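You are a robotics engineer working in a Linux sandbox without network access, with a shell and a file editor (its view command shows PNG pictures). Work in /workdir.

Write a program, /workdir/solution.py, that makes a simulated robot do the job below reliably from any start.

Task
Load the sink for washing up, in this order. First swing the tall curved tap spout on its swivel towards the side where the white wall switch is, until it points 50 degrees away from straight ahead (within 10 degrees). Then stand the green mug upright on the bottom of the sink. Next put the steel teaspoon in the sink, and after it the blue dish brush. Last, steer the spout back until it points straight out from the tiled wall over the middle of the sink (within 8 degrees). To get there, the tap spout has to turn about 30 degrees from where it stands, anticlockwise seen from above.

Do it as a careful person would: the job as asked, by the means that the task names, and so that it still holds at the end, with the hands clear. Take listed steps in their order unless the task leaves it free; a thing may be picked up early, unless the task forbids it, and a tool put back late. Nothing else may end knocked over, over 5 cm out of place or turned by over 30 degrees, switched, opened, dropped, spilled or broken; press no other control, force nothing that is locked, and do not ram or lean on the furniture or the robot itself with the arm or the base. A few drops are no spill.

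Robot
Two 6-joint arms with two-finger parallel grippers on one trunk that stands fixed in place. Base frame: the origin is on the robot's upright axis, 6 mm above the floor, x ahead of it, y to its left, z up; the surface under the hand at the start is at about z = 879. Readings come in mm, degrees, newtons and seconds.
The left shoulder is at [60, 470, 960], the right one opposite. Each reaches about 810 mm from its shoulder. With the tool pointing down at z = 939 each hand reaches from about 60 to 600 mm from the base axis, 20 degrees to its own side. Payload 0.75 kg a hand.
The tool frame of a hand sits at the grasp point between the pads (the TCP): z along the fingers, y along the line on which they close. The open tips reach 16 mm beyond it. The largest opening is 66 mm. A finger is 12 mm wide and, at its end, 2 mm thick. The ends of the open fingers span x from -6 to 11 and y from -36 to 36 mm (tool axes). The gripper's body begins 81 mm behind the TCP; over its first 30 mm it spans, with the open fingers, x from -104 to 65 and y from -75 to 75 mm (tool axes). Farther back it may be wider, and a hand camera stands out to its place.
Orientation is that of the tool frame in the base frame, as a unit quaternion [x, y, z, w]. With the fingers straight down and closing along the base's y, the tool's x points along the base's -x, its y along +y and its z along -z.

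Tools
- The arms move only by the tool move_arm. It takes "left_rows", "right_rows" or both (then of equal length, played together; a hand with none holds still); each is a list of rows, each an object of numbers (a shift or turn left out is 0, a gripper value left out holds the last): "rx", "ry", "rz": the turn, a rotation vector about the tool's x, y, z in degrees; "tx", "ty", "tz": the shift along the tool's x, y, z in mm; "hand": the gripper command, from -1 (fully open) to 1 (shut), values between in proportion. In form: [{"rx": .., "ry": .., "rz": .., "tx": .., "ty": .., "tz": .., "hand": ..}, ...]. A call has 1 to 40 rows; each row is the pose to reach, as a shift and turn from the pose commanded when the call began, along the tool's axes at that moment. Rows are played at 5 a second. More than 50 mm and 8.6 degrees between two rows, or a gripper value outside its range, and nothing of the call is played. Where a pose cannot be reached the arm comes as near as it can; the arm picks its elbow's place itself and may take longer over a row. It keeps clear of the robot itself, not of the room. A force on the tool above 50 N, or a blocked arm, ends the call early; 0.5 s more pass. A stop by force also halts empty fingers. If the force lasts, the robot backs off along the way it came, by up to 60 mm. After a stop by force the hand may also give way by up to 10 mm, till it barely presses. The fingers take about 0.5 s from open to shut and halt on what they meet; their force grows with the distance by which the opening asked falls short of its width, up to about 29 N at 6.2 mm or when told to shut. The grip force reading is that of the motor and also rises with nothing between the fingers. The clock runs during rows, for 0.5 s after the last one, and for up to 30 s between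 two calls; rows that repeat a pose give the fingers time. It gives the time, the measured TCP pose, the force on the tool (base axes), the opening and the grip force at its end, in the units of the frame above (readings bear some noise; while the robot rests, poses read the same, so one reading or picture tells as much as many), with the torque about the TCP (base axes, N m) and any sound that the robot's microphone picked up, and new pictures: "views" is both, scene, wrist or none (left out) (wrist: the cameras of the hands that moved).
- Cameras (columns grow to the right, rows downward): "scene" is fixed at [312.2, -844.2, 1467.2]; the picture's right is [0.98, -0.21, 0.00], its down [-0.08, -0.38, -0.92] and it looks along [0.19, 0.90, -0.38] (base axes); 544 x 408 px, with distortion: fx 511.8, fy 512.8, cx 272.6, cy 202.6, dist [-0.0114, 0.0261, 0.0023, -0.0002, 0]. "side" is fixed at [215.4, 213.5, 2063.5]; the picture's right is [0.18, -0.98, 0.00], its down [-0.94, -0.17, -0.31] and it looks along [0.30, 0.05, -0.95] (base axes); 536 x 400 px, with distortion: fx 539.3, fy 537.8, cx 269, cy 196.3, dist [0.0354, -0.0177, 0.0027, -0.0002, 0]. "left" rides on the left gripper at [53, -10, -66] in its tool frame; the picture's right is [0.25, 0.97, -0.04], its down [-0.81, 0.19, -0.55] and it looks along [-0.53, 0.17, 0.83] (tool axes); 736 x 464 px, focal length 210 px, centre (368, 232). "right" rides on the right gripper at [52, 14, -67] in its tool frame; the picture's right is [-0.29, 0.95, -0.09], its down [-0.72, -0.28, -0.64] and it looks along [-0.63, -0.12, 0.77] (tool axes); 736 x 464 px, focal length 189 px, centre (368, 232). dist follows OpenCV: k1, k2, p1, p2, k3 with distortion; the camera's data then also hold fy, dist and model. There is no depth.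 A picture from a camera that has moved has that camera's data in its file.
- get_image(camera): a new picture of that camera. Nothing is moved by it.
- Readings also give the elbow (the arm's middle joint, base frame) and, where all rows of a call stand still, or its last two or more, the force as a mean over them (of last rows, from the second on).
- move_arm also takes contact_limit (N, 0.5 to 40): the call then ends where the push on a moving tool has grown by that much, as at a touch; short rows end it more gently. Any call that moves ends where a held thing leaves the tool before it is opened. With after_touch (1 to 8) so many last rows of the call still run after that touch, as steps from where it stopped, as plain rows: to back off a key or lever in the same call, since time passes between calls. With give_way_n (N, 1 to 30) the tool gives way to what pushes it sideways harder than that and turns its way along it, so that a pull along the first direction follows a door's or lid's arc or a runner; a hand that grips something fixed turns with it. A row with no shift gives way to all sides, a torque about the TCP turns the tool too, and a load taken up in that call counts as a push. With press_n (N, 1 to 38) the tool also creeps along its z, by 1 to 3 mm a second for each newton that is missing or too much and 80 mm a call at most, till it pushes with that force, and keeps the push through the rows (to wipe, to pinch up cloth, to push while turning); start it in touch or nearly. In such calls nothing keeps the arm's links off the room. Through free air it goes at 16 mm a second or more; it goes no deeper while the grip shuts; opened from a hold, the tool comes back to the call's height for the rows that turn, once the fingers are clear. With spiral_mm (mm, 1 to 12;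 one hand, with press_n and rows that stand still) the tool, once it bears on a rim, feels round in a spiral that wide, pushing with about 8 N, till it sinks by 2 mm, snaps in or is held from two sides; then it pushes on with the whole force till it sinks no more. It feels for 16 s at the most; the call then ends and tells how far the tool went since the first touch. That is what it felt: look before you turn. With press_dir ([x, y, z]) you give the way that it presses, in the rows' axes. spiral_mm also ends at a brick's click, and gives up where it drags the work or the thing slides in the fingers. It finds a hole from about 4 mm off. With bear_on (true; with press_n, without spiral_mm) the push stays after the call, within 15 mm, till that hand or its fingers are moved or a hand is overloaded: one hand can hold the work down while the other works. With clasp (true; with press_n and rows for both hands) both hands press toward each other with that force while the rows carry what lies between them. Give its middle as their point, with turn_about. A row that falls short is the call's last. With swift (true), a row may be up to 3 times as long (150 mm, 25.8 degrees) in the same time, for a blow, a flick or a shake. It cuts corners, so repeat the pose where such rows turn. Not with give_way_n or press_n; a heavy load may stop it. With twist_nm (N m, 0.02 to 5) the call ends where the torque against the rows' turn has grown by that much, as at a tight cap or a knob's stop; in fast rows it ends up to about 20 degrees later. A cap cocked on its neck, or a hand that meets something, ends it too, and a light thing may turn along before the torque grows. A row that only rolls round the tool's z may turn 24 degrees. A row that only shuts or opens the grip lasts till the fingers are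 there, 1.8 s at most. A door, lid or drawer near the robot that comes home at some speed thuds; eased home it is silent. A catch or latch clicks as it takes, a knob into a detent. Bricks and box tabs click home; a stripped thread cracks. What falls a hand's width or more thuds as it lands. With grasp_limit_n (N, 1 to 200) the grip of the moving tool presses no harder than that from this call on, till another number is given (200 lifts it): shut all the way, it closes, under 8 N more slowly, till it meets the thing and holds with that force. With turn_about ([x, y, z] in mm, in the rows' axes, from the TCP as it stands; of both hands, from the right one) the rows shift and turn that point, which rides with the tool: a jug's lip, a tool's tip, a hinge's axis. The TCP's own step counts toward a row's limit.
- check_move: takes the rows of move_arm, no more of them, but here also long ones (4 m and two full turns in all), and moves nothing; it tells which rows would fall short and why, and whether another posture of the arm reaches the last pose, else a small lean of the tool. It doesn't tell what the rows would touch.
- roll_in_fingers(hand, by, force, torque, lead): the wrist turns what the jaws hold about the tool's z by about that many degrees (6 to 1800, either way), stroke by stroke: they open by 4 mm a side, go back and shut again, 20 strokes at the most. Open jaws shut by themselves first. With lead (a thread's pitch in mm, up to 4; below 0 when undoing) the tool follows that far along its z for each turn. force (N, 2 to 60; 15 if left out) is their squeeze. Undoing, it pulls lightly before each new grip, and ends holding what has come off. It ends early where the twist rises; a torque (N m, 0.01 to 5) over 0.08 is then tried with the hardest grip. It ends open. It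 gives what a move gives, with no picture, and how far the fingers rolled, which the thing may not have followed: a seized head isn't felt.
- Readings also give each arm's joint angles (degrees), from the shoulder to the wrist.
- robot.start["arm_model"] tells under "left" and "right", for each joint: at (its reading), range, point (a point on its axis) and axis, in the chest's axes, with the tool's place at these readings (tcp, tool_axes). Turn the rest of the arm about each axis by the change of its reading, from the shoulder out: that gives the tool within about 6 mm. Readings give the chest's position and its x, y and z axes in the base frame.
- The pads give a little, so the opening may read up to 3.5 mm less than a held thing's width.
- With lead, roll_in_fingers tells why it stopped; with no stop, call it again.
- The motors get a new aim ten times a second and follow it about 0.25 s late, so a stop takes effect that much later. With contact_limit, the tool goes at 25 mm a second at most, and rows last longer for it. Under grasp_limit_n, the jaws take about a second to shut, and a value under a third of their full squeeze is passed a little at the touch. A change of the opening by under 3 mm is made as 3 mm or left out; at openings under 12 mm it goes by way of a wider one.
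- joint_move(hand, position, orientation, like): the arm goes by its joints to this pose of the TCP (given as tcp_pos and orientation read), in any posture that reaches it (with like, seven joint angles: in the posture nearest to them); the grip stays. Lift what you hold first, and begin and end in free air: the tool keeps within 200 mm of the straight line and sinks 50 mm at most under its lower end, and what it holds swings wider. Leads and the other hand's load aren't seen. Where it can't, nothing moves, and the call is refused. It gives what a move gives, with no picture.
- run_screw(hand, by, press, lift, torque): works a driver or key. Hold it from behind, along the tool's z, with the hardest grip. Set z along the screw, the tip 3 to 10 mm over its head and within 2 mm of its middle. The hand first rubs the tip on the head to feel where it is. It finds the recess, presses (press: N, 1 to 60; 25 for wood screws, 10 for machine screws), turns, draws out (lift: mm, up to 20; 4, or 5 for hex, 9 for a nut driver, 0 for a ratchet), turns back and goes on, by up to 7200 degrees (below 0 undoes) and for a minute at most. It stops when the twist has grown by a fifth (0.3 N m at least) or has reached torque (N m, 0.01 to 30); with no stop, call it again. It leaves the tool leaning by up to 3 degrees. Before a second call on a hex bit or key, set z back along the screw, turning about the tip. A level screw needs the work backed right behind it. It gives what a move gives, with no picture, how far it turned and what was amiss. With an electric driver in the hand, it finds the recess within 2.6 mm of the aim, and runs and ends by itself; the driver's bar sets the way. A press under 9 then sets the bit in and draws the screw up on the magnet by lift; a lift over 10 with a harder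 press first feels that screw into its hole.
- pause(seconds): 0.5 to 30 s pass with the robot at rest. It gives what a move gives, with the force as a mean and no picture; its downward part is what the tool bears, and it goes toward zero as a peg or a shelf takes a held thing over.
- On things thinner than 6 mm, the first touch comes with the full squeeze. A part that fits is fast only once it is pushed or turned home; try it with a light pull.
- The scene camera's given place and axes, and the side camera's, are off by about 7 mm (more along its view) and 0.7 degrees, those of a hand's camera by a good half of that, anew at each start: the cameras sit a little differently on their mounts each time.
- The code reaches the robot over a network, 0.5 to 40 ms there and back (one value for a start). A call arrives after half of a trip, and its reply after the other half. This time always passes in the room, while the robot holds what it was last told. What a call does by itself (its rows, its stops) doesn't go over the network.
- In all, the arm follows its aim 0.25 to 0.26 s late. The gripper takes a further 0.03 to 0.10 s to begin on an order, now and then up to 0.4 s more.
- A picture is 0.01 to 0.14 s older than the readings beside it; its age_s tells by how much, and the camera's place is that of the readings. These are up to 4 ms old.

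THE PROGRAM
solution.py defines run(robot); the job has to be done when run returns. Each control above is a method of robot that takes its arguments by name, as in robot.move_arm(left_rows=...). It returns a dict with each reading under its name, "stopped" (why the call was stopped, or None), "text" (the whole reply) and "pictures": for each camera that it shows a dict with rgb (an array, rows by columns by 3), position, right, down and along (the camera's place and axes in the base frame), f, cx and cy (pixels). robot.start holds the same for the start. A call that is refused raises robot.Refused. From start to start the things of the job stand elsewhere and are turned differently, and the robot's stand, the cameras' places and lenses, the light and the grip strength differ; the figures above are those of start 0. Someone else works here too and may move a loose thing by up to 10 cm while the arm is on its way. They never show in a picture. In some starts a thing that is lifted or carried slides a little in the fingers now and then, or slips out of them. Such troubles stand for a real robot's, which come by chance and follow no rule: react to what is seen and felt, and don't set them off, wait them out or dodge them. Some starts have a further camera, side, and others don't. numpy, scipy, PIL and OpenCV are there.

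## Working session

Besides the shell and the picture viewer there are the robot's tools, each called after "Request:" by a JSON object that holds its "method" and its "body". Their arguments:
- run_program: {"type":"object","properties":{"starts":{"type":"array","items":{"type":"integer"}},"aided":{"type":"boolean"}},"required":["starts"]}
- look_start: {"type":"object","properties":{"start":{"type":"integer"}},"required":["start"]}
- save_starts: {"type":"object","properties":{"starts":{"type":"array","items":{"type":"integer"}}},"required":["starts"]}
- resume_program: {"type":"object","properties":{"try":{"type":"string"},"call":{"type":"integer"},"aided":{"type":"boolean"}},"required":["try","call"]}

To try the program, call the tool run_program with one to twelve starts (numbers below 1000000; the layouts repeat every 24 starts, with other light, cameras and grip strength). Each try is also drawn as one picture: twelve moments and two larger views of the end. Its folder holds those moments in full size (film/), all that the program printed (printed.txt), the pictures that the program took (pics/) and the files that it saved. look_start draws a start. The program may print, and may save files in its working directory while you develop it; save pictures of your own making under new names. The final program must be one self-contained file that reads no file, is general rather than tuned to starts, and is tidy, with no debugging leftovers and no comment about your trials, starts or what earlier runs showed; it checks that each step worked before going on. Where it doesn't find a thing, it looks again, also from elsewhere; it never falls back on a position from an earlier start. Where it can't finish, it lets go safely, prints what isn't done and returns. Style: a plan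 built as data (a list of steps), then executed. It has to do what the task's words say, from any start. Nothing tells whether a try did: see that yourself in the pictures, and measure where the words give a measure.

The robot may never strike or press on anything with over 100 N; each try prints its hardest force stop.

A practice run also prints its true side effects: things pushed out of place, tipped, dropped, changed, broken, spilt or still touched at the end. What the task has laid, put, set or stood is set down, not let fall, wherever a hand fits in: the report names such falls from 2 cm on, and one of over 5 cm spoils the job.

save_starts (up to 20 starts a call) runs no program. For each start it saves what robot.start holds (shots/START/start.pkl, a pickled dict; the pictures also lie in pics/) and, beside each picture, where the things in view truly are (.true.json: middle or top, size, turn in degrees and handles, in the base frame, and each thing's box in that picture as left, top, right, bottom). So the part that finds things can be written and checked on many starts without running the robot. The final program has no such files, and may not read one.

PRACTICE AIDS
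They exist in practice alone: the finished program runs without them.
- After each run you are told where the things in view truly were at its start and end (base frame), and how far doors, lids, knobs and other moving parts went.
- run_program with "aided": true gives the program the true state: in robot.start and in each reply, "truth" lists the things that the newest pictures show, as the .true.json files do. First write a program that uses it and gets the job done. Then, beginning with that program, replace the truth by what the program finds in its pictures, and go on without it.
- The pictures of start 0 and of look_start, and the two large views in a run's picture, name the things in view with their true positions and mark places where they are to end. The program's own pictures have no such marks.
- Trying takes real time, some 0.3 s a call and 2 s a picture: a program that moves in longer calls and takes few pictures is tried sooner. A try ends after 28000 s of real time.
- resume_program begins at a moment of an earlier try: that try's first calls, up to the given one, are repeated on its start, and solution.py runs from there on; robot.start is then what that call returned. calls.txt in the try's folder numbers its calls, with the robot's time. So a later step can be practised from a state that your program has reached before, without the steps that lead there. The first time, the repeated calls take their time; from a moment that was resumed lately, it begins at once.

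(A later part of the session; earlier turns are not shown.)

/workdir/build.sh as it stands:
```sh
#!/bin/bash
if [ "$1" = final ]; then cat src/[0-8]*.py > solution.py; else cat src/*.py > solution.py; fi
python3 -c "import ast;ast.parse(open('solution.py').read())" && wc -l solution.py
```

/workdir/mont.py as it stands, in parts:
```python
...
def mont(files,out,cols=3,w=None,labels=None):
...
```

Request:
{"method": "run_program", "body": {"starts": [96,97,98,99,100,101,102,103,104,105,106,107]}}

```text
start 96: the program ran to its end; ended at 330 s after 148 calls; force stops 0; side effects: none; picture: runs/019_start96/film.png
truly, at the start (base frame, mm): tap spout middle [732.0, 227.0, 1151.0], turned to 20.0 degrees (shut 0.0, open 60.0); mug middle [397.0, 636.0, 925.0], turned 106.0 degrees; sink bowl inside top [570.0, 254.0, 709.0], turned -90.0 degrees; teaspoon middle [601.0, 611.0, 883.0], turned -33.0 degrees; dish brush middle [472.0, -98.0, 899.0], turned -148.0 degrees; dish rack middle [562.0, -470.0, 942.0], turned -90.0 degrees; dishwasher program dial middle [267.0, -448.0, 760.0], turned to 0.0 degrees (shut 0.0, open 240.0)
truly, at the end (base frame, mm): tap spout middle [727.0, 253.0, 1151.0], turned to -0.0 degrees (shut 0.0, open 60.0); mug middle [664.0, 380.0, 755.0], turned -62.0 degrees; sink bowl inside top [570.0, 254.0, 709.0], turned -90.0 degrees; teaspoon middle [512.0, 336.0, 713.0], turned -108.0 degrees; dish brush middle [569.0, 179.0, 729.0], turned -56.0 degrees; dishwasher program dial middle [267.0, -448.0, 760.0], turned to 0.0 degrees (shut 0.0, open 240.0); dish rack middle [562.0, -470.0, 942.0], turned -90.0 degrees; sponge middle [334.0, 780.0, 895.0]
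truly, parts that move: tap spout turns from 0 (shut) to 60 (open) degrees: 20 at the start, 0 to 49.8 on the way, -0 at the end; dishwasher program dial turns from 0 (shut) to 240 (open) degrees: 0 at the start, 0 to 0 on the way, 0 at the end; sink light switch slides from 0 (shut) to 10 (open) mm: 10 at the start, 10 to 10 on the way, 10 at the end; surface spray trigger turns from 0 (shut) to 20 (open) degrees: -0 at the start, -0 to -0 on the way, -0 at the end; tap lever turns from 0 (shut) to 40 (open) degrees: 0 at the start, 0 to 0 on the way, 0 at the end
All steps are done.

start 97: the program ran to its end; ended at 422 s after 192 calls; force stops 0; side effects: none; picture: runs/019_start97/film.png
truly, at the start (base frame, mm): tap spout middle [760.0, -218.0, 1158.0], turned to 20.0 degrees (shut 0.0, open 60.0); mug middle [395.0, 228.0, 931.0], turned 68.0 degrees; sink bowl inside top [603.0, -172.0, 715.0], turned -97.0 degrees; teaspoon middle [518.0, 221.0, 889.0], turned 3.0 degrees; dish brush middle [388.0, -504.0, 905.0], turned -12.0 degrees; sponge middle [459.0, 372.0, 902.0]
truly, at the end (base frame, mm): tap spout middle [759.0, -191.0, 1158.0], turned to 0.2 degrees (shut 0.0, open 60.0); mug middle [532.0, -81.0, 761.0], turned 70.0 degrees; sink bowl inside top [603.0, -172.0, 715.0], turned -97.0 degrees; teaspoon middle [540.0, -253.0, 719.0], turned 100.0 degrees; dish brush middle [618.0, -286.0, 735.0], turned 17.0 degrees; sponge middle [459.0, 372.0, 902.0]
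truly, parts that move: tap spout turns from 0 (shut) to 60 (open) degrees: 20 at the start, 0.2 to 48.6 on the way, 0.2 at the end; tap lever turns from 0 (shut) to 40 (open) degrees: 0 at the start, 0 to 0 on the way, 0 at the end; sink light switch slides from 0 (shut) to 10 (open) mm: 10 at the start, 10 to 10 on the way, 10 at the end; surface spray trigger turns from 0 (shut) to 20 (open) degrees: -0 at the start, -0 to -0 on the way, -0 at the end; right sink counter sink cupboard door turns from 0 (shut) to 94 (open) degrees: 0 at the start, 0 to 0 on the way, 0 at the end; dishwasher program dial turns from 0 (shut) to 240 (open) degrees: 0 at the start, 0 to 0 on the way, 0 at the end
Setback while trying to put the teaspoon in the sink: the teaspoon is not where it was
All steps are done.

start 98: the program ran to its end; ended at 362 s after 147 calls; force stops 0; side effects: none; picture: runs/019_start98/film.png
truly, at the start (base frame, mm): tap spout middle [698.0, 28.0, 1152.0], turned to 20.0 degrees (shut 0.0, open 60.0); mug middle [354.0, 398.0, 926.0], turned 85.0 degrees; sink bowl inside top [536.0, 53.0, 710.0], turned -89.0 degrees; teaspoon middle [538.0, 441.0, 883.0], turned -156.0 degrees; dish brush middle [410.0, -333.0, 899.0], turned -24.0 degrees; sponge middle [324.0, 545.0, 896.0]; dish rack middle [506.0, -671.0, 942.0], turned -89.0 degrees
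truly, at the end (base frame, mm): tap spout middle [693.0, 54.0, 1152.0], turned to 0.5 degrees (shut 0.0, open 60.0); mug middle [569.0, 189.0, 756.0], turned -1.0 degrees; sink bowl inside top [536.0, 53.0, 710.0], turned -89.0 degrees; teaspoon middle [467.0, 68.0, 713.0], turned -163.0 degrees; dish brush middle [537.0, -57.0, 729.0], turned 4.0 degrees; sponge middle [324.0, 545.0, 896.0]; dish rack middle [506.0, -671.0, 942.0], turned -89.0 degrees
truly, parts that move: tap spout turns from 0 (shut) to 60 (open) degrees: 20 at the start, 0.5 to 49.6 on the way, 0.5 at the end; surface spray trigger turns from 0 (shut) to 20 (open) degrees: -0 at the start, -0 to -0 on the way, -0 at the end; tap lever turns from 0 (shut) to 40 (open) degrees: 0 at the start, 0 to 0 on the way, 0 at the end
All steps are done.

start 99: the program ran to its end; ended at 345 s after 152 calls; force stops 0; side effects: none; picture: runs/019_start99/film.png
truly, at the start (base frame, mm): tap spout middle [768.0, 339.0, 1151.0], turned to 20.0 degrees (shut 0.0, open 60.0); mug middle [316.0, 691.0, 925.0], turned -16.0 degrees; sink bowl inside top [604.0, 346.0, 709.0], turned -83.0 degrees; teaspoon middle [585.0, 703.0, 883.0], turned 171.0 degrees; dish brush middle [545.0, -110.0, 899.0], turned -168.0 degrees; dishwasher program dial middle [390.0, -387.0, 760.0], turned to 0.0 degrees (shut 0.0, open 240.0)
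truly, at the end (base frame, mm): tap spout middle [760.0, 365.0, 1151.0], turned to 0.4 degrees (shut 0.0, open 60.0); mug middle [619.0, 466.0, 755.0], turned -122.0 degrees; sink bowl inside top [604.0, 346.0, 709.0], turned -83.0 degrees; teaspoon middle [561.0, 225.0, 713.0], turned 66.0 degrees; dish brush middle [590.0, 287.0, 729.0], turned -36.0 degrees; dishwasher program dial middle [390.0, -387.0, 760.0], turned to 0.0 degrees (shut 0.0, open 240.0); dishwasher power button middle [391.0, -327.0, 754.0], slid to -0.0 (shut 0.0, open 2.0)
truly, parts that move: tap spout turns from 0 (shut) to 60 (open) degrees: 20 at the start, 0.4 to 48.4 on the way, 0.4 at the end; dishwasher program dial turns from 0 (shut) to 240 (open) degrees: 0 at the start, 0 to 0 on the way, 0 at the end; sink light switch slides from 0 (shut) to 10 (open) mm: 10 at the start, 10 to 10 on the way, 10 at the end; surface spray trigger turns from 0 (shut) to 20 (open) degrees: -0 at the start, -0 to -0 on the way, -0 at the end; tap lever turns from 0 (shut) to 40 (open) degrees: 0 at the start, 0 to 0 on the way, 0 at the end; dishwasher power button slides from 0 (shut) to 2 (open) mm: -0 at the start, -0 to -0 on the way, -0 at the end
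All steps are done.

start 100: the program ran to its end; ended at 469 s after 199 calls; force stops 0; side effects: none; picture: runs/019_start100/film.png
truly, at the start (base frame, mm): tap spout middle [802.0, -239.0, 1156.0], turned to 20.0 degrees (shut 0.0, open 60.0); mug middle [442.0, 137.0, 929.0], turned -24.0 degrees; sink bowl inside top [643.0, -199.0, 713.0], turned -95.0 degrees; teaspoon middle [657.0, 196.0, 887.0], turned -139.0 degrees; dish brush middle [335.0, -659.0, 903.0], turned -88.0 degrees; sponge middle [432.0, 291.0, 900.0]
truly, at the end (base frame, mm): tap spout middle [799.0, -213.0, 1156.0], turned to 0.6 degrees (shut 0.0, open 60.0); mug middle [655.0, -349.0, 759.0], turned -128.0 degrees; sink bowl inside top [643.0, -199.0, 713.0], turned -95.0 degrees; teaspoon middle [592.0, -145.0, 717.0], turned 111.0 degrees; dish brush middle [624.0, -243.0, 733.0], turned -12.0 degrees; sponge middle [432.0, 291.0, 900.0]
truly, parts that move: tap spout turns from 0 (shut) to 60 (open) degrees: 20 at the start, 0.6 to 49.6 on the way, 0.6 at the end; tap lever turns from 0 (shut) to 40 (open) degrees: 0 at the start, 0 to 0 on the way, 0 at the end; surface spray trigger turns from 0 (shut) to 20 (open) degrees: -0 at the start, -0 to -0 on the way, -0 at the end; second sink counter drawer slides from 0 (shut) to 475 (open) mm: 0 at the start, 0 to 0 on the way, 0 at the end; left sink counter sink cupboard door turns from 0 (shut) to 94 (open) degrees: 0 at the start, 0 to 0 on the way, 0 at the end; dishwasher program dial turns from 0 (shut) to 240 (open) degrees: 0 at the start, 0 to 0 on the way, 0 at the end; right sink counter sink cupboard door turns from 0 (shut) to 94 (open) degrees: 0 at the start, 0 to 0 on the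 way, 0 at the end
All steps are done.

start 101: the program ran to its end; ended at 412 s after 186 calls; force stops 0; side effects: none; picture: runs/019_start101/film.png
truly, at the start (base frame, mm): tap spout middle [748.0, -156.0, 1148.0], turned to 20.0 degrees (shut 0.0, open 60.0); mug middle [491.0, 202.0, 922.0], turned -126.0 degrees; sink bowl inside top [589.0, -118.0, 706.0], turned -94.0 degrees; teaspoon middle [697.0, 292.0, 879.0], turned -170.0 degrees; dish brush middle [441.0, -537.0, 895.0], turned 92.0 degrees; sponge middle [503.0, 391.0, 892.0]; surface spray trigger middle [703.0, 639.0, 1101.0], turned to -0.0 degrees (shut 0.0, open 20.0)
truly, at the end (base frame, mm): tap spout middle [745.0, -132.0, 1148.0], turned to 1.7 degrees (shut 0.0, open 60.0); mug middle [493.0, -59.0, 752.0], turned 135.0 degrees; sink bowl inside top [589.0, -118.0, 706.0], turned -94.0 degrees; teaspoon middle [611.0, -226.0, 709.0], turned 139.0 degrees; dish brush middle [581.0, -190.0, 725.0], turned -144.0 degrees; sponge middle [503.0, 391.0, 892.0]
truly, parts that move: tap spout turns from 0 (shut) to 60 (open) degrees: 20 at the start, 1.7 to 47.8 on the way, 1.7 at the end; surface spray trigger turns from 0 (shut) to 20 (open) degrees: -0 at the start, -0 to -0 on the way, -0 at the end; tap lever turns from 0 (shut) to 40 (open) degrees: 0 at the start, 0 to 0 on the way, 0 at the end; right sink counter sink cupboard door turns from 0 (shut) to 94 (open) degrees: 0 at the start, 0 to 0 on the way, 0 at the end
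All steps are done.

start 102: the program ran to its end; ended at 362 s after 162 calls; force stops 0; side effects: none; picture: runs/019_start102/film.png
truly, at the start (base frame, mm): tap spout middle [737.0, -91.0, 1154.0], turned to 20.0 degrees (shut 0.0, open 60.0); mug middle [285.0, 275.0, 928.0], turned 76.0 degrees; sink bowl inside top [573.0, -80.0, 712.0], turned -85.0 degrees; teaspoon middle [503.0, 244.0, 885.0], turned 139.0 degrees; dish brush middle [409.0, -471.0, 902.0], turned 55.0 degrees; sponge middle [309.0, 440.0, 898.0]; surface spray trigger middle [549.0, 692.0, 1107.0], turned to -0.0 degrees (shut 0.0, open 20.0); surface spray middle [577.0, 669.0, 1017.0], turned -40.0 degrees
truly, at the end (base frame, mm): tap spout middle [730.0, -67.0, 1154.0], turned to 0.9 degrees (shut 0.0, open 60.0); mug middle [536.0, 65.0, 758.0], turned 67.0 degrees; sink bowl inside top [573.0, -80.0, 712.0], turned -85.0 degrees; teaspoon middle [528.0, -207.0, 715.0], turned -123.0 degrees; dish brush middle [575.0, -157.0, 732.0], turned -38.0 degrees; sponge middle [309.0, 440.0, 898.0]; surface spray trigger middle [549.0, 692.0, 1107.0], turned to -0.0 degrees (shut 0.0, open 20.0); surface spray middle [577.0, 669.0, 1017.0], turned -40.0 degrees
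truly, parts that move: tap spout turns from 0 (shut) to 60 (open) degrees: 20 at the start, 0.9 to 49 on the way, 0.9 at the end; surface spray trigger turns from 0 (shut) to 20 (open) degrees: -0 at the start, -0 to -0 on the way, -0 at the end; tap lever turns from 0 (shut) to 40 (open) degrees: 0 at the start, 0 to 0 on the way, 0 at the end; sink light switch slides from 0 (shut) to 10 (open) mm: 10 at the start, 10 to 10 on the way, 10 at the end; top sink counter drawer slides from 0 (shut) to 475 (open) mm: 0 at the start, 0 to 0 on the way, 0 at the end; left sink counter sink cupboard door turns from 0 (shut) to 94 (open) degrees: 0 at the start, 0 to 0 on the way, 0 at the end; second sink counter drawer slides from 0 (shut) to 475 (open) mm: 0 at the start, 0 to 0 on the way, 0 at the end
Setback while trying to put the teaspoon in the sink: the teaspoon is not where it was
All steps are done.

start 103: the program ran to its end; ended at 396 s after 176 calls; force stops 0; side effects: none; picture: runs/019_start103/film.png
truly, at the start (base frame, mm): tap spout middle [749.0, -154.0, 1148.0], turned to 20.0 degrees (shut 0.0, open 60.0); mug middle [387.0, 211.0, 921.0], turned -64.0 degrees; sink bowl inside top [590.0, -116.0, 705.0], turned -94.0 degrees; teaspoon middle [610.0, 184.0, 879.0], turned 87.0 degrees; dish brush middle [523.0, -463.0, 895.0], turned 25.0 degrees; sponge middle [498.0, 361.0, 892.0]
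truly, at the end (base frame, mm): tap spout middle [747.0, -128.0, 1148.0], turned to 0.2 degrees (shut 0.0, open 60.0); mug middle [524.0, -30.0, 751.0], turned 110.0 degrees; sink bowl inside top [590.0, -116.0, 705.0], turned -94.0 degrees; teaspoon middle [514.0, -190.0, 709.0], turned 140.0 degrees; dish brush middle [624.0, -218.0, 725.0], turned 29.0 degrees; sponge middle [498.0, 361.0, 892.0]
truly, parts that move: tap spout turns from 0 (shut) to 60 (open) degrees: 20 at the start, 0.2 to 49 on the way, 0.2 at the end; tap lever turns from 0 (shut) to 40 (open) degrees: 0 at the start, 0 to 0 on the way, 0 at the end; surface spray trigger turns from 0 (shut) to 20 (open) degrees: -0 at the start, -0 to -0 on the way, -0 at the end
All steps are done.

start 104: the program ran to its end; ended at 433 s after 195 calls; force stops 0; side effects: none; picture: runs/019_start104/film.png
truly, at the start (base frame, mm): tap spout middle [724.0, -196.0, 1167.0], turned to 20.0 degrees (shut 0.0, open 60.0); mug middle [347.0, 214.0, 941.0], turned 0.0 degrees; sink bowl inside top [563.0, -166.0, 725.0], turned -91.0 degrees; teaspoon middle [532.0, 197.0, 898.0], turned 25.0 degrees; dish brush middle [386.0, -502.0, 915.0], turned -151.0 degrees; sponge middle [357.0, 399.0, 911.0]; top sink counter drawer middle [508.0, 518.0, 767.0], slid to 0.0 (shut 0.0, open 475.0)
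truly, at the end (base frame, mm): tap spout middle [720.0, -170.0, 1167.0], turned to 0.5 degrees (shut 0.0, open 60.0); mug middle [532.0, -311.0, 771.0], turned -1.0 degrees; sink bowl inside top [563.0, -166.0, 725.0], turned -91.0 degrees; teaspoon middle [489.0, -65.0, 728.0], turned 124.0 degrees; dish brush middle [541.0, -111.0, 745.0], turned -138.0 degrees; sponge middle [357.0, 399.0, 911.0]; top sink counter drawer middle [508.0, 518.0, 767.0], slid to 0.0 (shut 0.0, open 475.0)
truly, parts that move: tap spout turns from 0 (shut) to 60 (open) degrees: 20 at the start, 0.5 to 48.4 on the way, 0.5 at the end; top sink counter drawer slides from 0 (shut) to 475 (open) mm: 0 at the start, 0 to 0 on the way, 0 at the end; tap lever turns from 0 (shut) to 40 (open) degrees: 0 at the start, 0 to 0 on the way, 0 at the end; sink light switch slides from 0 (shut) to 10 (open) mm: 10 at the start, 10 to 10 on the way, 10 at the end; surface spray trigger turns from 0 (shut) to 20 (open) degrees: -0 at the start, -0 to -0 on the way, -0 at the end; right sink counter sink cupboard door turns from 0 (shut) to 94 (open) degrees: 0 at the start, 0 to 0 on the way, 0 at the end; second sink counter drawer slides from 0 (shut) to 475 (open) mm: 0 at the start, 0 to 0 on the way, 0 at the end; left sink counter sink cupboard door turns from 0 (shut) to 94 (open) degrees: 0 at the start, 0 to 0 on the way, 0 at the end
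Setback while trying to put the teaspoon in the sink: the teaspoon is not where it was
All steps are done.

start 105: the program ran to its end; ended at 488 s after 211 calls; force stops 0; side effects: none; picture: runs/019_start105/film.png
truly, at the start (base frame, mm): tap spout middle [772.0, -236.0, 1157.0], turned to 20.0 degrees (shut 0.0, open 60.0); mug middle [344.0, 124.0, 931.0], turned -2.0 degrees; sink bowl inside top [608.0, -226.0, 715.0], turned -84.0 degrees; teaspoon middle [519.0, 188.0, 889.0], turned 89.0 degrees; dish brush middle [472.0, -579.0, 905.0], turned 166.0 degrees; sponge middle [345.0, 282.0, 901.0]; surface spray trigger middle [697.0, 514.0, 1110.0], turned to -0.0 degrees (shut 0.0, open 20.0); surface spray middle [694.0, 477.0, 1020.0], turned -94.0 degrees
truly, at the end (base frame, mm): tap spout middle [765.0, -211.0, 1157.0], turned to 0.3 degrees (shut 0.0, open 60.0); mug middle [647.0, -327.0, 761.0], turned 70.0 degrees; sink bowl inside top [608.0, -226.0, 715.0], turned -84.0 degrees; teaspoon middle [536.0, -104.0, 719.0], turned 140.0 degrees; dish brush middle [574.0, -196.0, 735.0], turned -111.0 degrees; sponge middle [345.0, 282.0, 901.0]; surface spray middle [694.0, 477.0, 1020.0], turned -94.0 degrees
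truly, parts that move: tap spout turns from 0 (shut) to 60 (open) degrees: 20 at the start, 0.3 to 49.8 on the way, 0.3 at the end; surface spray trigger turns from 0 (shut) to 20 (open) degrees: -0 at the start, -0 to -0 on the way, -0 at the end; tap lever turns from 0 (shut) to 40 (open) degrees: 0 at the start, 0 to 0 on the way, 0 at the end; sink light switch slides from 0 (shut) to 10 (open) mm: 10 at the start, 10 to 10 on the way, 10 at the end; top sink counter drawer slides from 0 (shut) to 475 (open) mm: 0 at the start, 0 to 0 on the way, 0 at the end; left sink counter sink cupboard door turns from 0 (shut) to 94 (open) degrees: 0 at the start, 0 to 0 on the way, 0 at the end
All steps are done.

start 106: the program ran to its end; ended at 1049 s after 393 calls; force stops 0; side effects: none; picture: runs/019_start106/film.png
truly, at the start (base frame, mm): tap spout middle [772.0, -154.0, 1149.0], turned to 20.0 degrees (shut 0.0, open 60.0); mug middle [391.0, 217.0, 923.0], turned 115.0 degrees; sink bowl inside top [611.0, -124.0, 707.0], turned -91.0 degrees; teaspoon middle [524.0, 214.0, 880.0], turned 116.0 degrees; dish brush middle [503.0, -491.0, 896.0], turned 146.0 degrees; sponge middle [549.0, 397.0, 893.0]
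truly, at the end (base frame, mm): tap spout middle [768.0, -128.0, 1149.0], turned to 0.2 degrees (shut 0.0, open 60.0); mug middle [517.0, -33.0, 753.0], turned 138.0 degrees; sink bowl inside top [611.0, -124.0, 707.0], turned -91.0 degrees; teaspoon middle [566.0, -235.0, 710.0], turned -107.0 degrees; dish brush middle [614.0, -176.0, 726.0], turned 169.0 degrees; sponge middle [549.0, 397.0, 893.0]
truly, parts that move: tap spout turns from 0 (shut) to 60 (open) degrees: 20 at the start, 0.2 to 48.8 on the way, 0.2 at the end; tap lever turns from 0 (shut) to 40 (open) degrees: 0 at the start, 0 to 0 on the way, 0 at the end; surface spray trigger turns from 0 (shut) to 20 (open) degrees: -0 at the start, -0 to -0 on the way, -0 at the end; sink light switch slides from 0 (shut) to 10 (open) mm: 10 at the start, 10 to 10 on the way, 10 at the end; top sink counter drawer slides from 0 (shut) to 475 (open) mm: 0 at the start, 0 to 0 on the way, 0 at the end
Setback while trying to put the teaspoon in the sink: the teaspoon was not found
Setback while trying to put the teaspoon in the sink: the teaspoon was not found
Setback while trying to put the teaspoon in the sink: the teaspoon slipped out of the fingers
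All steps are done.

start 107: the program ran to its end; ended at 1157 s after 405 calls; force stops 0; side effects: island teaspoon was dropped, not set down; teaspoon was let fall 17 cm into its place; picture: runs/019_start107/film.png
truly, at the start (base frame, mm): tap spout middle [745.0, -120.0, 1164.0], turned to 20.0 degrees (shut 0.0, open 60.0); mug middle [334.0, 227.0, 938.0], turned -8.0 degrees; sink bowl inside top [583.0, -95.0, 722.0], turned -89.0 degrees; teaspoon middle [677.0, 326.0, 895.0], turned 31.0 degrees; dish brush middle [395.0, -528.0, 911.0], turned 16.0 degrees; sponge middle [463.0, 442.0, 908.0]
truly, at the end (base frame, mm): tap spout middle [740.0, -94.0, 1164.0], turned to 0.3 degrees (shut 0.0, open 60.0); mug middle [540.0, 38.0, 768.0], turned 22.0 degrees; sink bowl inside top [583.0, -95.0, 722.0], turned -89.0 degrees; teaspoon middle [501.0, 75.0, 725.0], turned -58.0 degrees; dish brush middle [591.0, -203.0, 741.0], turned 16.0 degrees; sponge middle [463.0, 442.0, 908.0]
truly, parts that move: tap spout turns from 0 (shut) to 60 (open) degrees: 20 at the start, 0.3 to 49.2 on the way, 0.3 at the end; tap lever turns from 0 (shut) to 40 (open) degrees: 0 at the start, 0 to 0 on the way, 0 at the end; surface spray trigger turns from 0 (shut) to 20 (open) degrees: -0 at the start, -0 to -0 on the way, -0 at the end; top sink counter drawer slides from 0 (shut) to 475 (open) mm: 0 at the start, 0 to 0 on the way, 0 at the end; left sink counter sink cupboard door turns from 0 (shut) to 94 (open) degrees: 0 at the start, 0 to 0 on the way, 0 at the end; second sink counter drawer slides from 0 (shut) to 475 (open) mm: 0 at the start, 0 to 0 on the way, 0 at the end; sink light switch slides from 0 (shut) to 10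 (open) mm: 10 at the start, 10 to 10 on the way, 10 at the end
Setback while trying to put the teaspoon in the sink: the right arm stopped in row 8 (right hand): the held thing left the tool; the commanded pose is now the measured one
Setback while trying to put the teaspoon in the sink: the teaspoon was not found
Setback while trying to put the teaspoon in the sink: the teaspoon was not found
Setback while trying to put the teaspoon in the sink: the teaspoon was not found
Setback while trying to put the teaspoon in the sink: the teaspoon was not found
Setback while trying to put the teaspoon in the sink: the teaspoon was not found
Not done: set down the teaspoon, which fell into the sink out of reach
```

```bash
cd /workdir && cp solution.py old/solution_v2.py && ls runs/019_start106 runs/019_start106/pics | head -20; grep -n "" runs/019_start106/calls.txt | sed -n '85,150p' | cut -c1-140
```

```text
runs/019_start106:
calls.txt
film
film.png
pics
printed.txt
solution.py

runs/019_start106/pics:
000_left.json
000_left.png
000_right.json
000_right.png
000_scene.json
000_scene.png
000_side.json
000_side.png
001_scene.json
001_scene.png
002_right.json
85:85 271.7 s move_arm
86:86 272.5 s joint_move
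87:87 276.1 s move_arm
88:88 276.1 s get_image
89:89 280.8 s move_arm
90:90 281.5 s joint_move
91:91 288.8 s move_arm
92:92 288.8 s get_image
93:93 299.8 s move_arm
94:94 300.6 s joint_move
95:95 304.0 s move_arm
96:96 304.0 s get_image
97:97 305.5 s move_arm
98:98 307.0 s move_arm
99:99 307.0 s get_image
100:100 309.1 s move_arm
101:101 309.1 s get_image
102:102 310.8 s move_arm
103:103 312.5 s move_arm
104:104 313.2 s joint_move
105:105 316.5 s move_arm
106:106 318.2 s move_arm
107:107 319.8 s move_arm
108:108 321.3 s move_arm
109:109 322.4 s move_arm
110:110 324.7 s move_arm
111:111 325.4 s joint_move
112:112 326.5 s move_arm
113:113 329.1 s move_arm
114:114 329.1 s get_image
115:115 334.0 s move_arm
116:116 334.7 s joint_move
117:117 339.2 s move_arm
118:118 339.2 s get_image
119:119 344.8 s move_arm
120:120 345.5 s joint_move
121:121 351.9 s move_arm
122:122 351.9 s get_image
123:123 360.0 s move_arm
124:124 360.7 s joint_move
125:125 367.8 s move_arm
126:126 367.8 s get_image
127:127 375.6 s move_arm
128:128 376.3 s joint_move
129:129 381.2 s move_arm
130:130 381.2 s get_image
131:131 389.7 s move_arm
132:132 390.4 s joint_move
133:133 395.5 s move_arm
134:134 395.6 s get_image
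135:135 397.1 s move_arm
136:136 398.6 s move_arm
137:137 398.6 s get_image
138:138 400.8 s move_arm
139:139 400.8 s get_image
140:140 402.6 s move_arm
141:141 404.4 s move_arm
142:142 405.1 s joint_move
143:143 410.4 s move_arm
144:144 412.3 s move_arm
145:145 413.8 s move_arm
146:146 415.3 s move_arm
147:147 416.8 s move_arm
148:148 419.1 s move_arm
149:149 419.9 s joint_move
150:150 421.0 s move_arm
```

View /workdir/runs/019_start107/film.png

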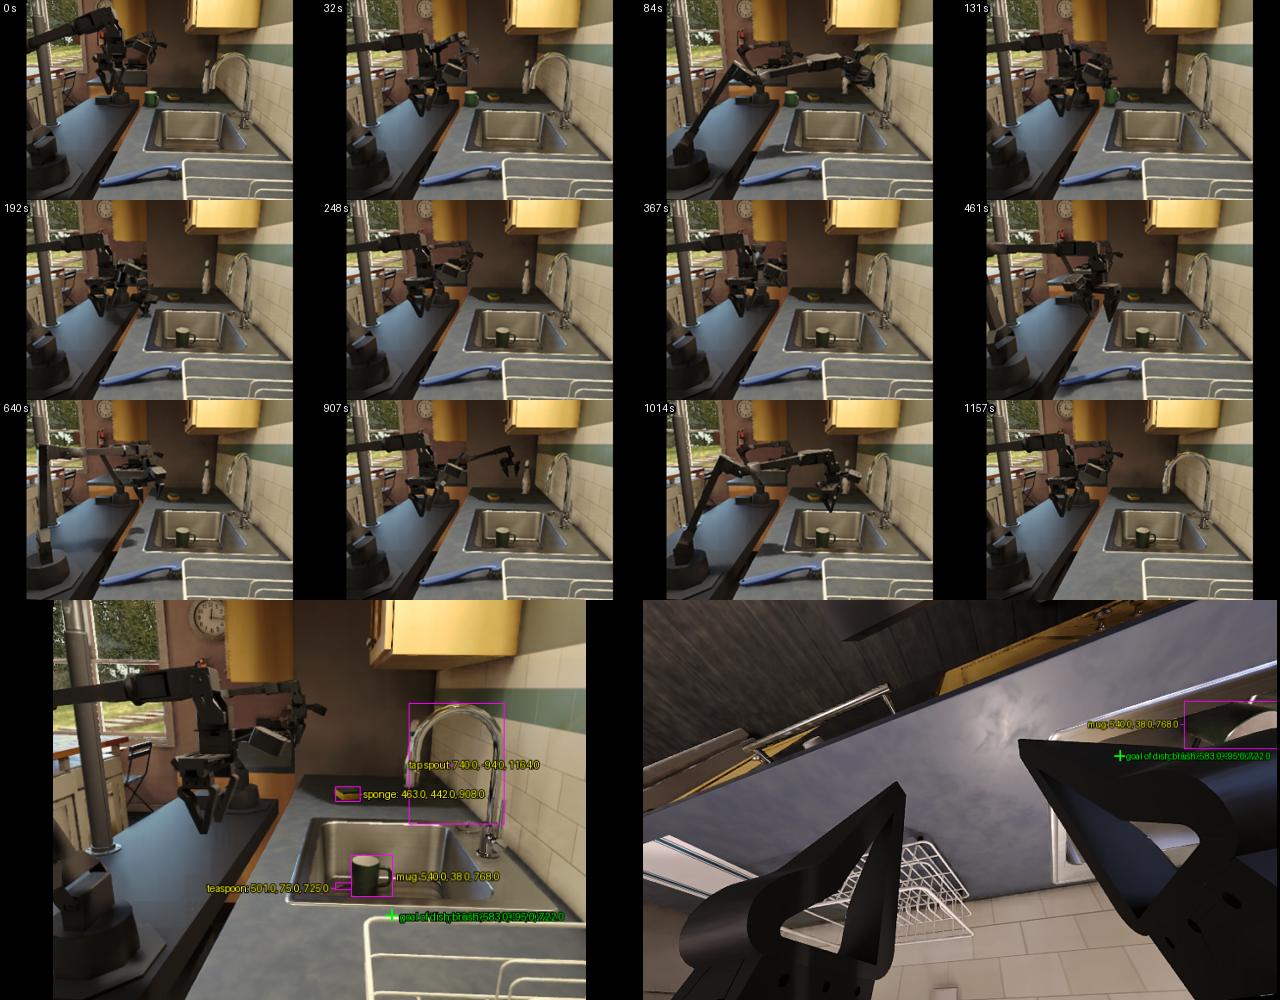

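```bash
cd /workdir && cat mont.py; ls runs/019_start106/pics/*.png | wc -l; ls runs/019_start106/pics/*.png | sed 's/.*\///' | tr '\n' ' '; grep -n get_image runs/019_start106/calls.txt | awk '{printf "%s:%s ", NR, $2}'
```

```text
import sys,cv2,numpy as np
def mont(files,out,cols=3,w=None,labels=None):
    ims=[cv2.imread(f) if isinstance(f,str) else f for f in files]
    H=max(i.shape[0] for i in ims);W=max(i.shape[1] for i in ims)
    rows=(len(ims)+cols-1)//cols
    M=np.zeros((rows*H,cols*W,3),np.uint8)
    for k,i in enumerate(ims):
        r,c=divmod(k,cols);M[r*H:r*H+i.shape[0],c*W:c*W+i.shape[1]]=i
        if labels: cv2.putText(M,str(labels[k]),(c*W+5,r*H+22),0,0.7,(0,255,255),2)
    if w: M=cv2.resize(M,None,fx=w/M.shape[1],fy=w/M.shape[1],interpolation=cv2.INTER_AREA)
    cv2.imwrite(out,M)
if __name__=='__main__':
    cam=sys.argv[1];ss=sys.argv[3:]
    mont([f'shots/{s}/pics/000_{cam}.png' for s in ss],'v/m.jpg',int(sys.argv[2]),labels=ss)
110
000_left.png 000_right.png 000_scene.png 000_side.png 001_scene.png 002_right.png 003_left.png 004_side.png 010_scene.png 011_side.png 013_right.png 016_right.png 019_right.png 024_left.png 027_left.png 029_left.png 034_right.png 038_right.png 043_right.png 049_left.png 053_left.png 058_right.png 061_right.png 065_left.png 068_left.png 070_left.png 075_right.png 083_right.png 088_left.png 092_right.png 097_left.png 099_left.png 104_right.png 108_left.png 113_right.png 118_left.png 121_left.png 123_left.png 137_left.png 142_right.png 147_left.png 151_right.png 156_left.png 161_right.png 164_right.png 166_right.png 179_right.png 183_left.png 188_right.png 192_left.png 196_left.png 198_left.png 201_left.png 217_left.png 221_right.png 226_left.png 230_right.png 235_left.png 237_left.png 239_left.png 245_right.png 247_right.png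 253_left.png 255_left.png 258_left.png 262_right.png 267_left.png 271_right.png 273_right.png 275_right.png 279_left.png 285_right.png 287_right.png 290_right.png 292_right.png 297_left.png 301_right.png 305_left.png 307_left.png 309_left.png 314_right.png 316_right.png 318_right.png 320_right.png 324_left.png 329_right.png 331_right.png 333_right.png 337_left.png 339_left.png 343_right.png 347_right.png 350_right.png 355_left.png 359_right.png 361_right.png 365_right.png 376_left.png 380_right.png 382_right.png 387_right.png 402_right.png 404_right.png 406_right.png 408_right.png 411_right.png 413_right.png 426_right.png 428_right.png 435_right.png 1:0.1 2:0.1 3:0.1 4:0.1 5:7.7 6:7.8 7:11.6 8:15.7 9:22.0 10:32.2 11:39.5 12:43.0 13:74.7 14:83.8 15:96.8 16:111.0 17:121.0 18:156.8 19:164.7 20:172.7 21:177.9 22:185.9 23:208.2 24:220.1 25:227.6 26:237.9 27:250.5 28:255.6 29:267.5 30:276.1 31:288.8 32:304.0 33:307.0 34:309.1 35:329.1 36:339.2 37:351.9 38:367.8 39:381.2 40:395.6 41:398.6 42:400.8 43:421.0 44:431.4 45:442.9 46:457.6 47:468.9 48:476.6 49:480.0 50:508.8 51:518.3 52:530.4 53:545.8 54:558.4 55:567.2 56:575.1 57:595.7 58:602.5 59:619.5 60:622.7 61:632.8 62:643.9 63:655.9 64:664.5 65:670.4 66:675.4 67:683.8 68:697.4 69:703.9 70:714.3 71:722.1 72:730.6 73:742.0 74:752.8 75:760.9 76:763.5 77:775.9 78:782.4 79:788.5 80:791.1 81:803.0 82:813.5 83:817.5 84:826.1 85:838.3 86:842.2 87:852.6 88:862.9 89:874.3 90:887.7 91:897.7 92:903.2 93:906.8 94:929.5 95:939.5 96:944.9 97:950.7 98:977.2 99:981.4 100:986.9 101:993.9 102:997.0 103:999.0 104:1020.7 105:1027.9 106:1042.7 
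```

View /workdir/runs/019_start106/film.png

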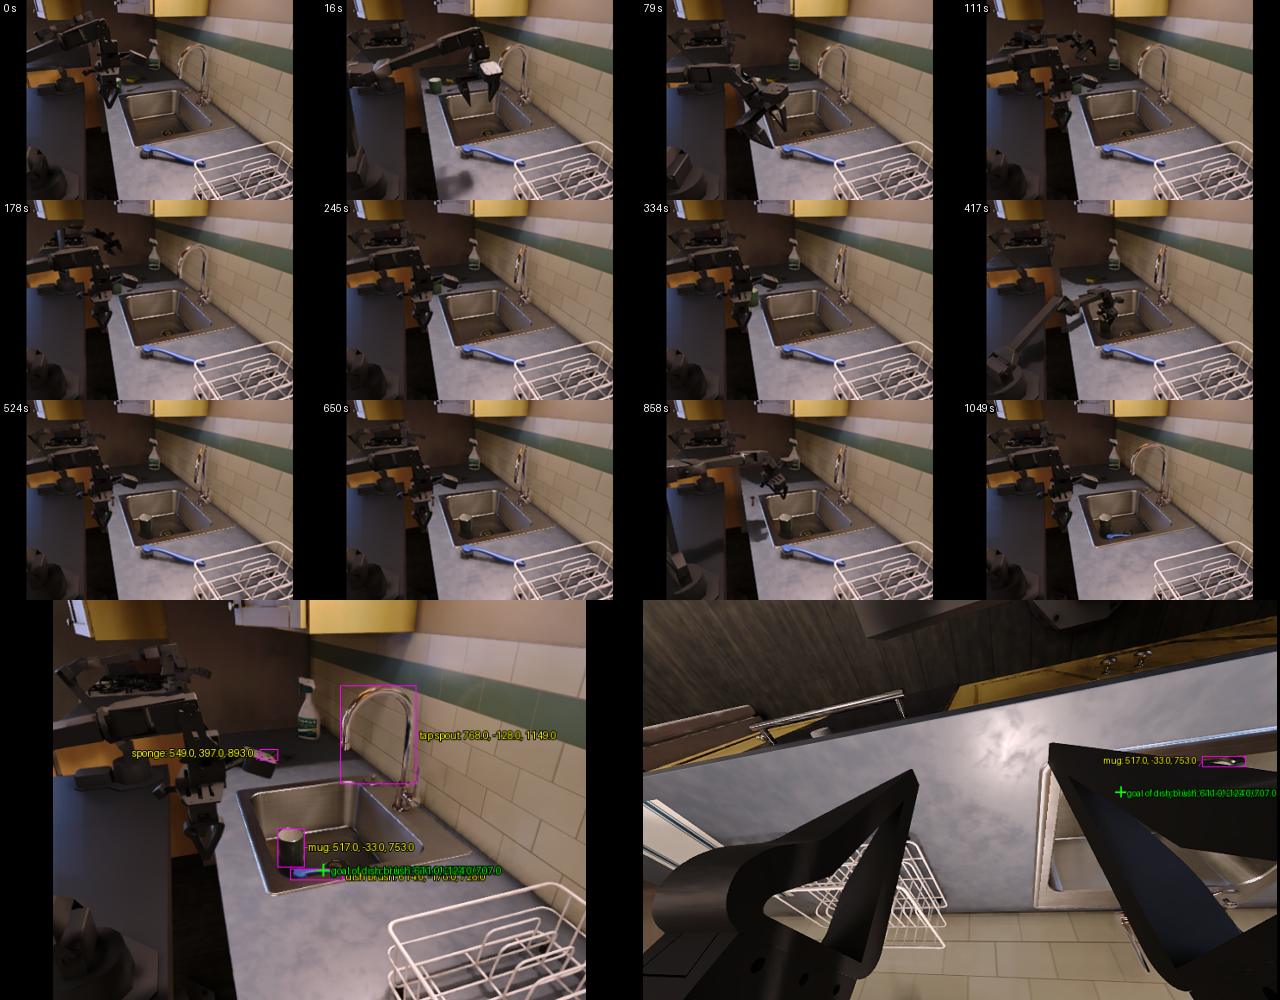

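```bash
cd /workdir && python3 -c "
from mont import mont
n='179_right 192_left 196_left 198_left 201_left 217_left 221_right 226_left 230_right'.split()
mont([f'runs/019_start106/pics/{x}.png' for x in n],'v/m.jpg',3,1800,n)"
```

```text
(no output)
```

View /workdir/v/m.jpg

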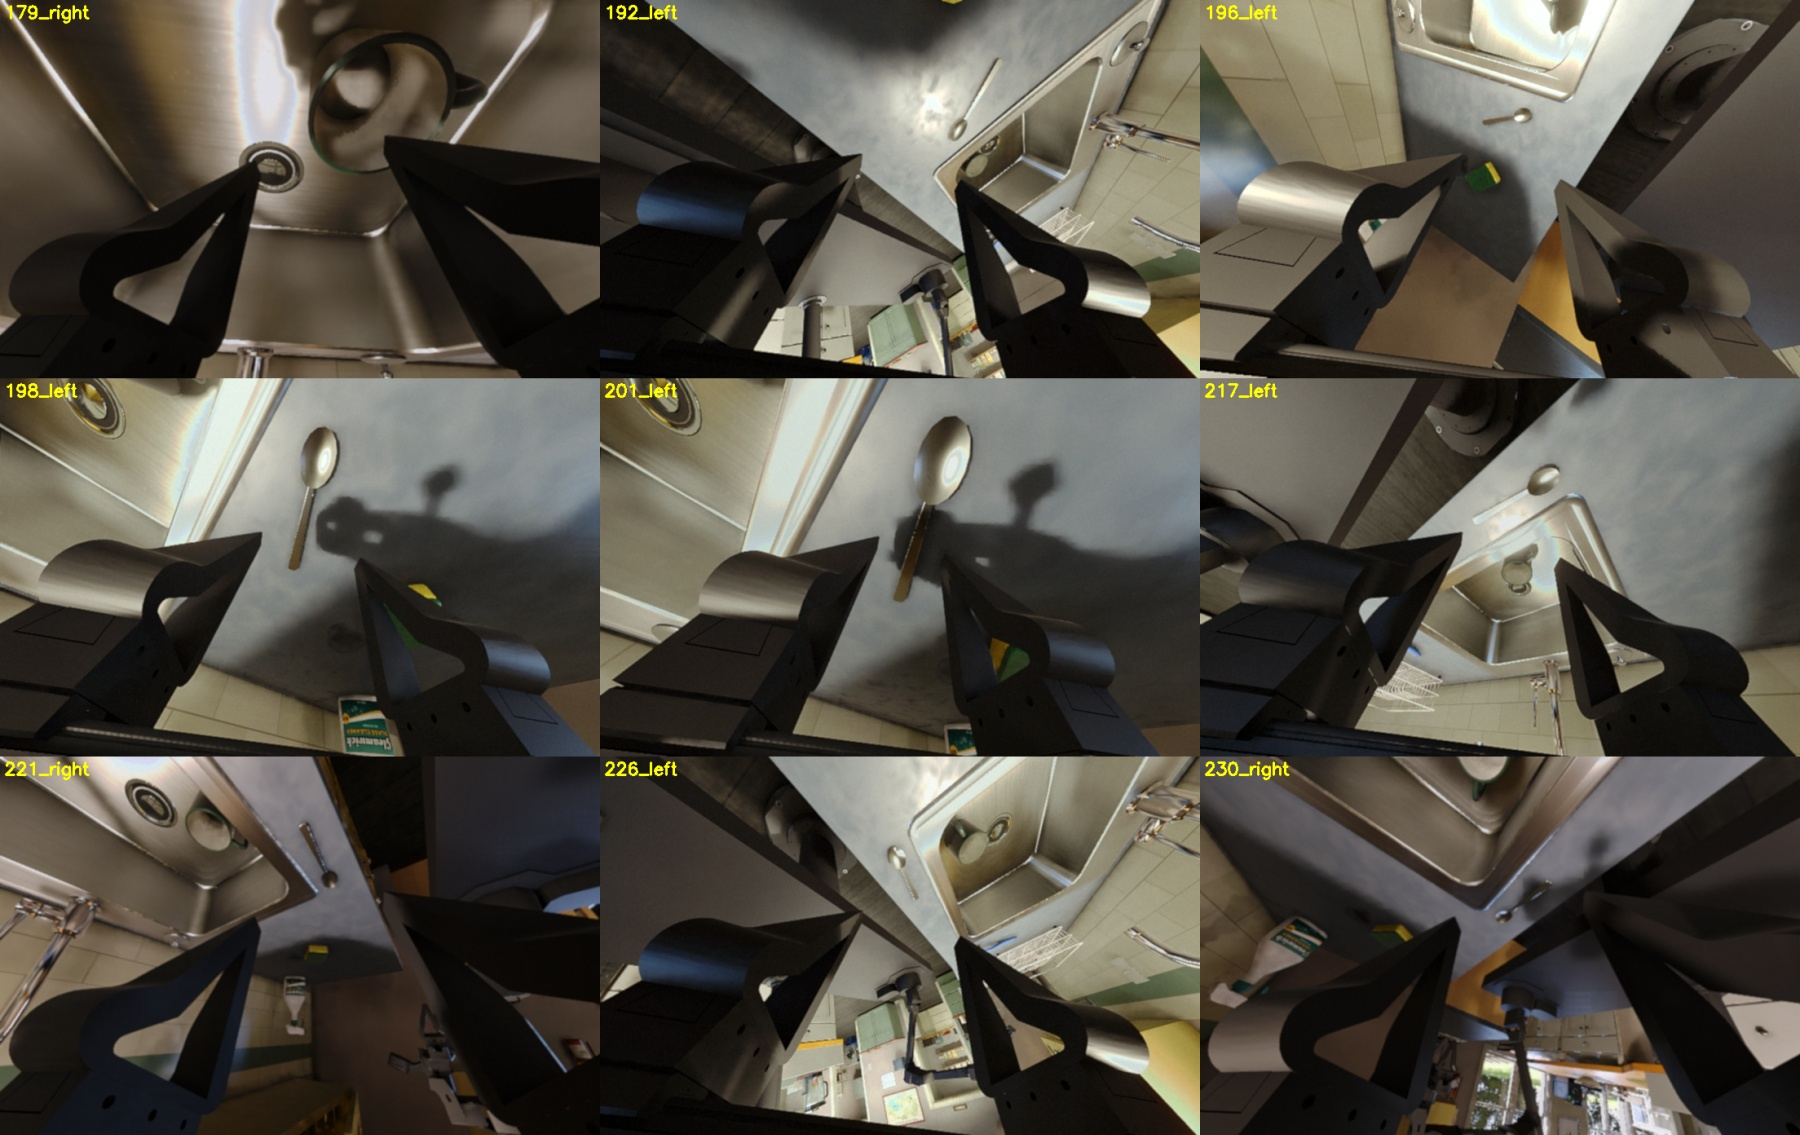

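```bash
cd /workdir && ./build.sh
```

```text
1527 solution.py
```

Request:
{"method": "run_program", "body": {"starts": [106,107,90], "aided": true}}

```text
start 106: the program ran to its end; ended at 875 s after 337 calls; force stops 0; side effects: none; picture: runs/020_start106/film.png
truly, at the start (base frame, mm): tap spout middle [772.0, -154.0, 1149.0], turned to 20.0 degrees (shut 0.0, open 60.0); mug middle [391.0, 217.0, 923.0], turned 115.0 degrees; sink bowl inside top [611.0, -124.0, 707.0], turned -91.0 degrees; teaspoon middle [524.0, 214.0, 880.0], turned 116.0 degrees; dish brush middle [503.0, -491.0, 896.0], turned 146.0 degrees; sponge middle [549.0, 397.0, 893.0]
truly, at the end (base frame, mm): tap spout middle [768.0, -128.0, 1149.0], turned to 0.3 degrees (shut 0.0, open 60.0); mug middle [516.0, -36.0, 753.0], turned 150.0 degrees; sink bowl inside top [611.0, -124.0, 707.0], turned -91.0 degrees; teaspoon middle [625.0, -232.0, 710.0], turned -56.0 degrees; dish brush middle [550.0, -215.0, 726.0], turned -134.0 degrees; sponge middle [549.0, 397.0, 893.0]
truly, parts that move: tap spout turns from 0 (shut) to 60 (open) degrees: 20 at the start, 0.3 to 49.4 on the way, 0.3 at the end; tap lever turns from 0 (shut) to 40 (open) degrees: 0 at the start, 0 to 0 on the way, 0 at the end; surface spray trigger turns from 0 (shut) to 20 (open) degrees: -0 at the start, -0 to -0 on the way, -0 at the end; sink light switch slides from 0 (shut) to 10 (open) mm: 10 at the start, 10 to 10 on the way, 10 at the end; left sink counter sink cupboard door turns from 0 (shut) to 94 (open) degrees: 0 at the start, 0 to 0 on the way, 0 at the end; top sink counter drawer slides from 0 (shut) to 475 (open) mm: 0 at the start, 0 to 0 on the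 way, 0 at the end; right sink counter sink cupboard door turns from 0 (shut) to 94 (open) degrees: 0 at the start, 0 to 0 on the way, 0 at the end; dishwasher program dial turns from 0 (shut) to 240 (open) degrees: 0 at the start, 0 to 0 on the way, 0 at the end
   >> 87 stopped in row 5 (left hand): the held thing left the tool; the commanded pose is now the measured one
Setback while trying to stand the mug in the sink: the left arm stopped in row 5 (left hand): the held thing left the tool; the commanded pose is now the measured one
Setback while trying to put the teaspoon in the sink: the teaspoon was not found
All steps are done.

start 107: the program ran to its end; ended at 309 s after 147 calls; force stops 0; side effects: none; picture: runs/020_start107/film.png
truly, at the start (base frame, mm): tap spout middle [745.0, -120.0, 1164.0], turned to 20.0 degrees (shut 0.0, open 60.0); mug middle [334.0, 227.0, 938.0], turned -8.0 degrees; sink bowl inside top [583.0, -95.0, 722.0], turned -89.0 degrees; teaspoon middle [677.0, 326.0, 895.0], turned 31.0 degrees; dish brush middle [395.0, -528.0, 911.0], turned 16.0 degrees; sponge middle [463.0, 442.0, 908.0]
truly, at the end (base frame, mm): tap spout middle [740.0, -93.0, 1164.0], turned to -0.1 degrees (shut 0.0, open 60.0); mug middle [515.0, 1.0, 768.0], turned 61.0 degrees; sink bowl inside top [583.0, -95.0, 722.0], turned -89.0 degrees; teaspoon middle [517.0, -193.0, 725.0], turned 146.0 degrees; dish brush middle [655.0, -167.0, 741.0], turned 62.0 degrees; sponge middle [463.0, 442.0, 908.0]
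truly, parts that move: tap spout turns from 0 (shut) to 60 (open) degrees: 20 at the start, -0.1 to 48.8 on the way, -0.1 at the end; tap lever turns from 0 (shut) to 40 (open) degrees: 0 at the start, 0 to 0 on the way, 0 at the end; surface spray trigger turns from 0 (shut) to 20 (open) degrees: -0 at the start, -0 to -0 on the way, -0 at the end; top sink counter drawer slides from 0 (shut) to 475 (open) mm: 0 at the start, 0 to 0 on the way, 0 at the end; left sink counter sink cupboard door turns from 0 (shut) to 94 (open) degrees: 0 at the start, 0 to 0 on the way, 0 at the end; second sink counter drawer slides from 0 (shut) to 475 (open) mm: 0 at the start, 0 to 0 on the way, 0 at the end
All steps are done.

start 90: the program ran to its end; ended at 1171 s after 418 calls; force stops 0; side effects: none; picture: runs/020_start90/film.png
truly, at the start (base frame, mm): tap spout middle [697.0, 253.0, 1148.0], turned to 20.0 degrees (shut 0.0, open 60.0); mug middle [312.0, 599.0, 922.0], turned 67.0 degrees; sink bowl inside top [534.0, 272.0, 706.0], turned -87.0 degrees; teaspoon middle [600.0, 732.0, 879.0], turned -113.0 degrees; dish brush middle [577.0, -139.0, 895.0], turned -14.0 degrees; dish rack middle [647.0, -447.0, 938.0], turned -87.0 degrees
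truly, at the end (base frame, mm): tap spout middle [722.0, 221.0, 1148.0], turned to 50.8 degrees (shut 0.0, open 60.0); mug middle [491.0, 418.0, 752.0], turned 58.0 degrees; sink bowl inside top [534.0, 272.0, 706.0], turned -87.0 degrees; teaspoon middle [474.0, 165.0, 709.0], turned -154.0 degrees; dish brush middle [601.0, 218.0, 719.0], turned -64.0 degrees; dishwasher program dial middle [268.0, -445.0, 757.0], turned to 0.0 degrees (shut 0.0, open 240.0); sponge middle [377.0, 738.0, 892.0]; dish rack middle [647.0, -447.0, 938.0], turned -87.0 degrees
truly, parts that move: tap spout turns from 0 (shut) to 60 (open) degrees: 20 at the start, 20 to 50.8 on the way, 50.8 at the end; sink light switch slides from 0 (shut) to 10 (open) mm: 10 at the start, 10 to 10 on the way, 10 at the end; surface spray trigger turns from 0 (shut) to 20 (open) degrees: -0 at the start, -0 to -0 on the way, -0 at the end; tap lever turns from 0 (shut) to 40 (open) degrees: 0 at the start, 0 to 0 on the way, 0 at the end; top sink counter drawer slides from 0 (shut) to 475 (open) mm: 0 at the start, 0 to 0 on the way, 0 at the end; dishwasher program dial turns from 0 (shut) to 240 (open) degrees: 0 at the start, 0 to 0 on the way, 0 at the end
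Setback while trying to put the dish brush in the sink: the brush is not where it was
   >> 121 stopped in row 23 (right hand): the held thing left the tool; the commanded pose is now the measured one
Setback while trying to put the dish brush in the sink: the right arm stopped in row 23 (right hand): the held thing left the tool; the commanded pose is now the measured one
Setback while trying to put the dish brush in the sink: the brush is not where it was
Setback while trying to put the dish brush in the sink: the brush is not where it was
Setback while trying to put the dish brush in the sink: the brush was not found
Setback while trying to put the dish brush in the sink: the brush is not where it was
Setback while trying to put the dish brush in the sink: the brush was not found
Setback while trying to put the dish brush in the sink: the brush is not where it was
Setback while trying to put the dish brush in the sink: the brush was not found
Not done: put the dish brush in the sink; swing the spout back over the middle of the sink
```

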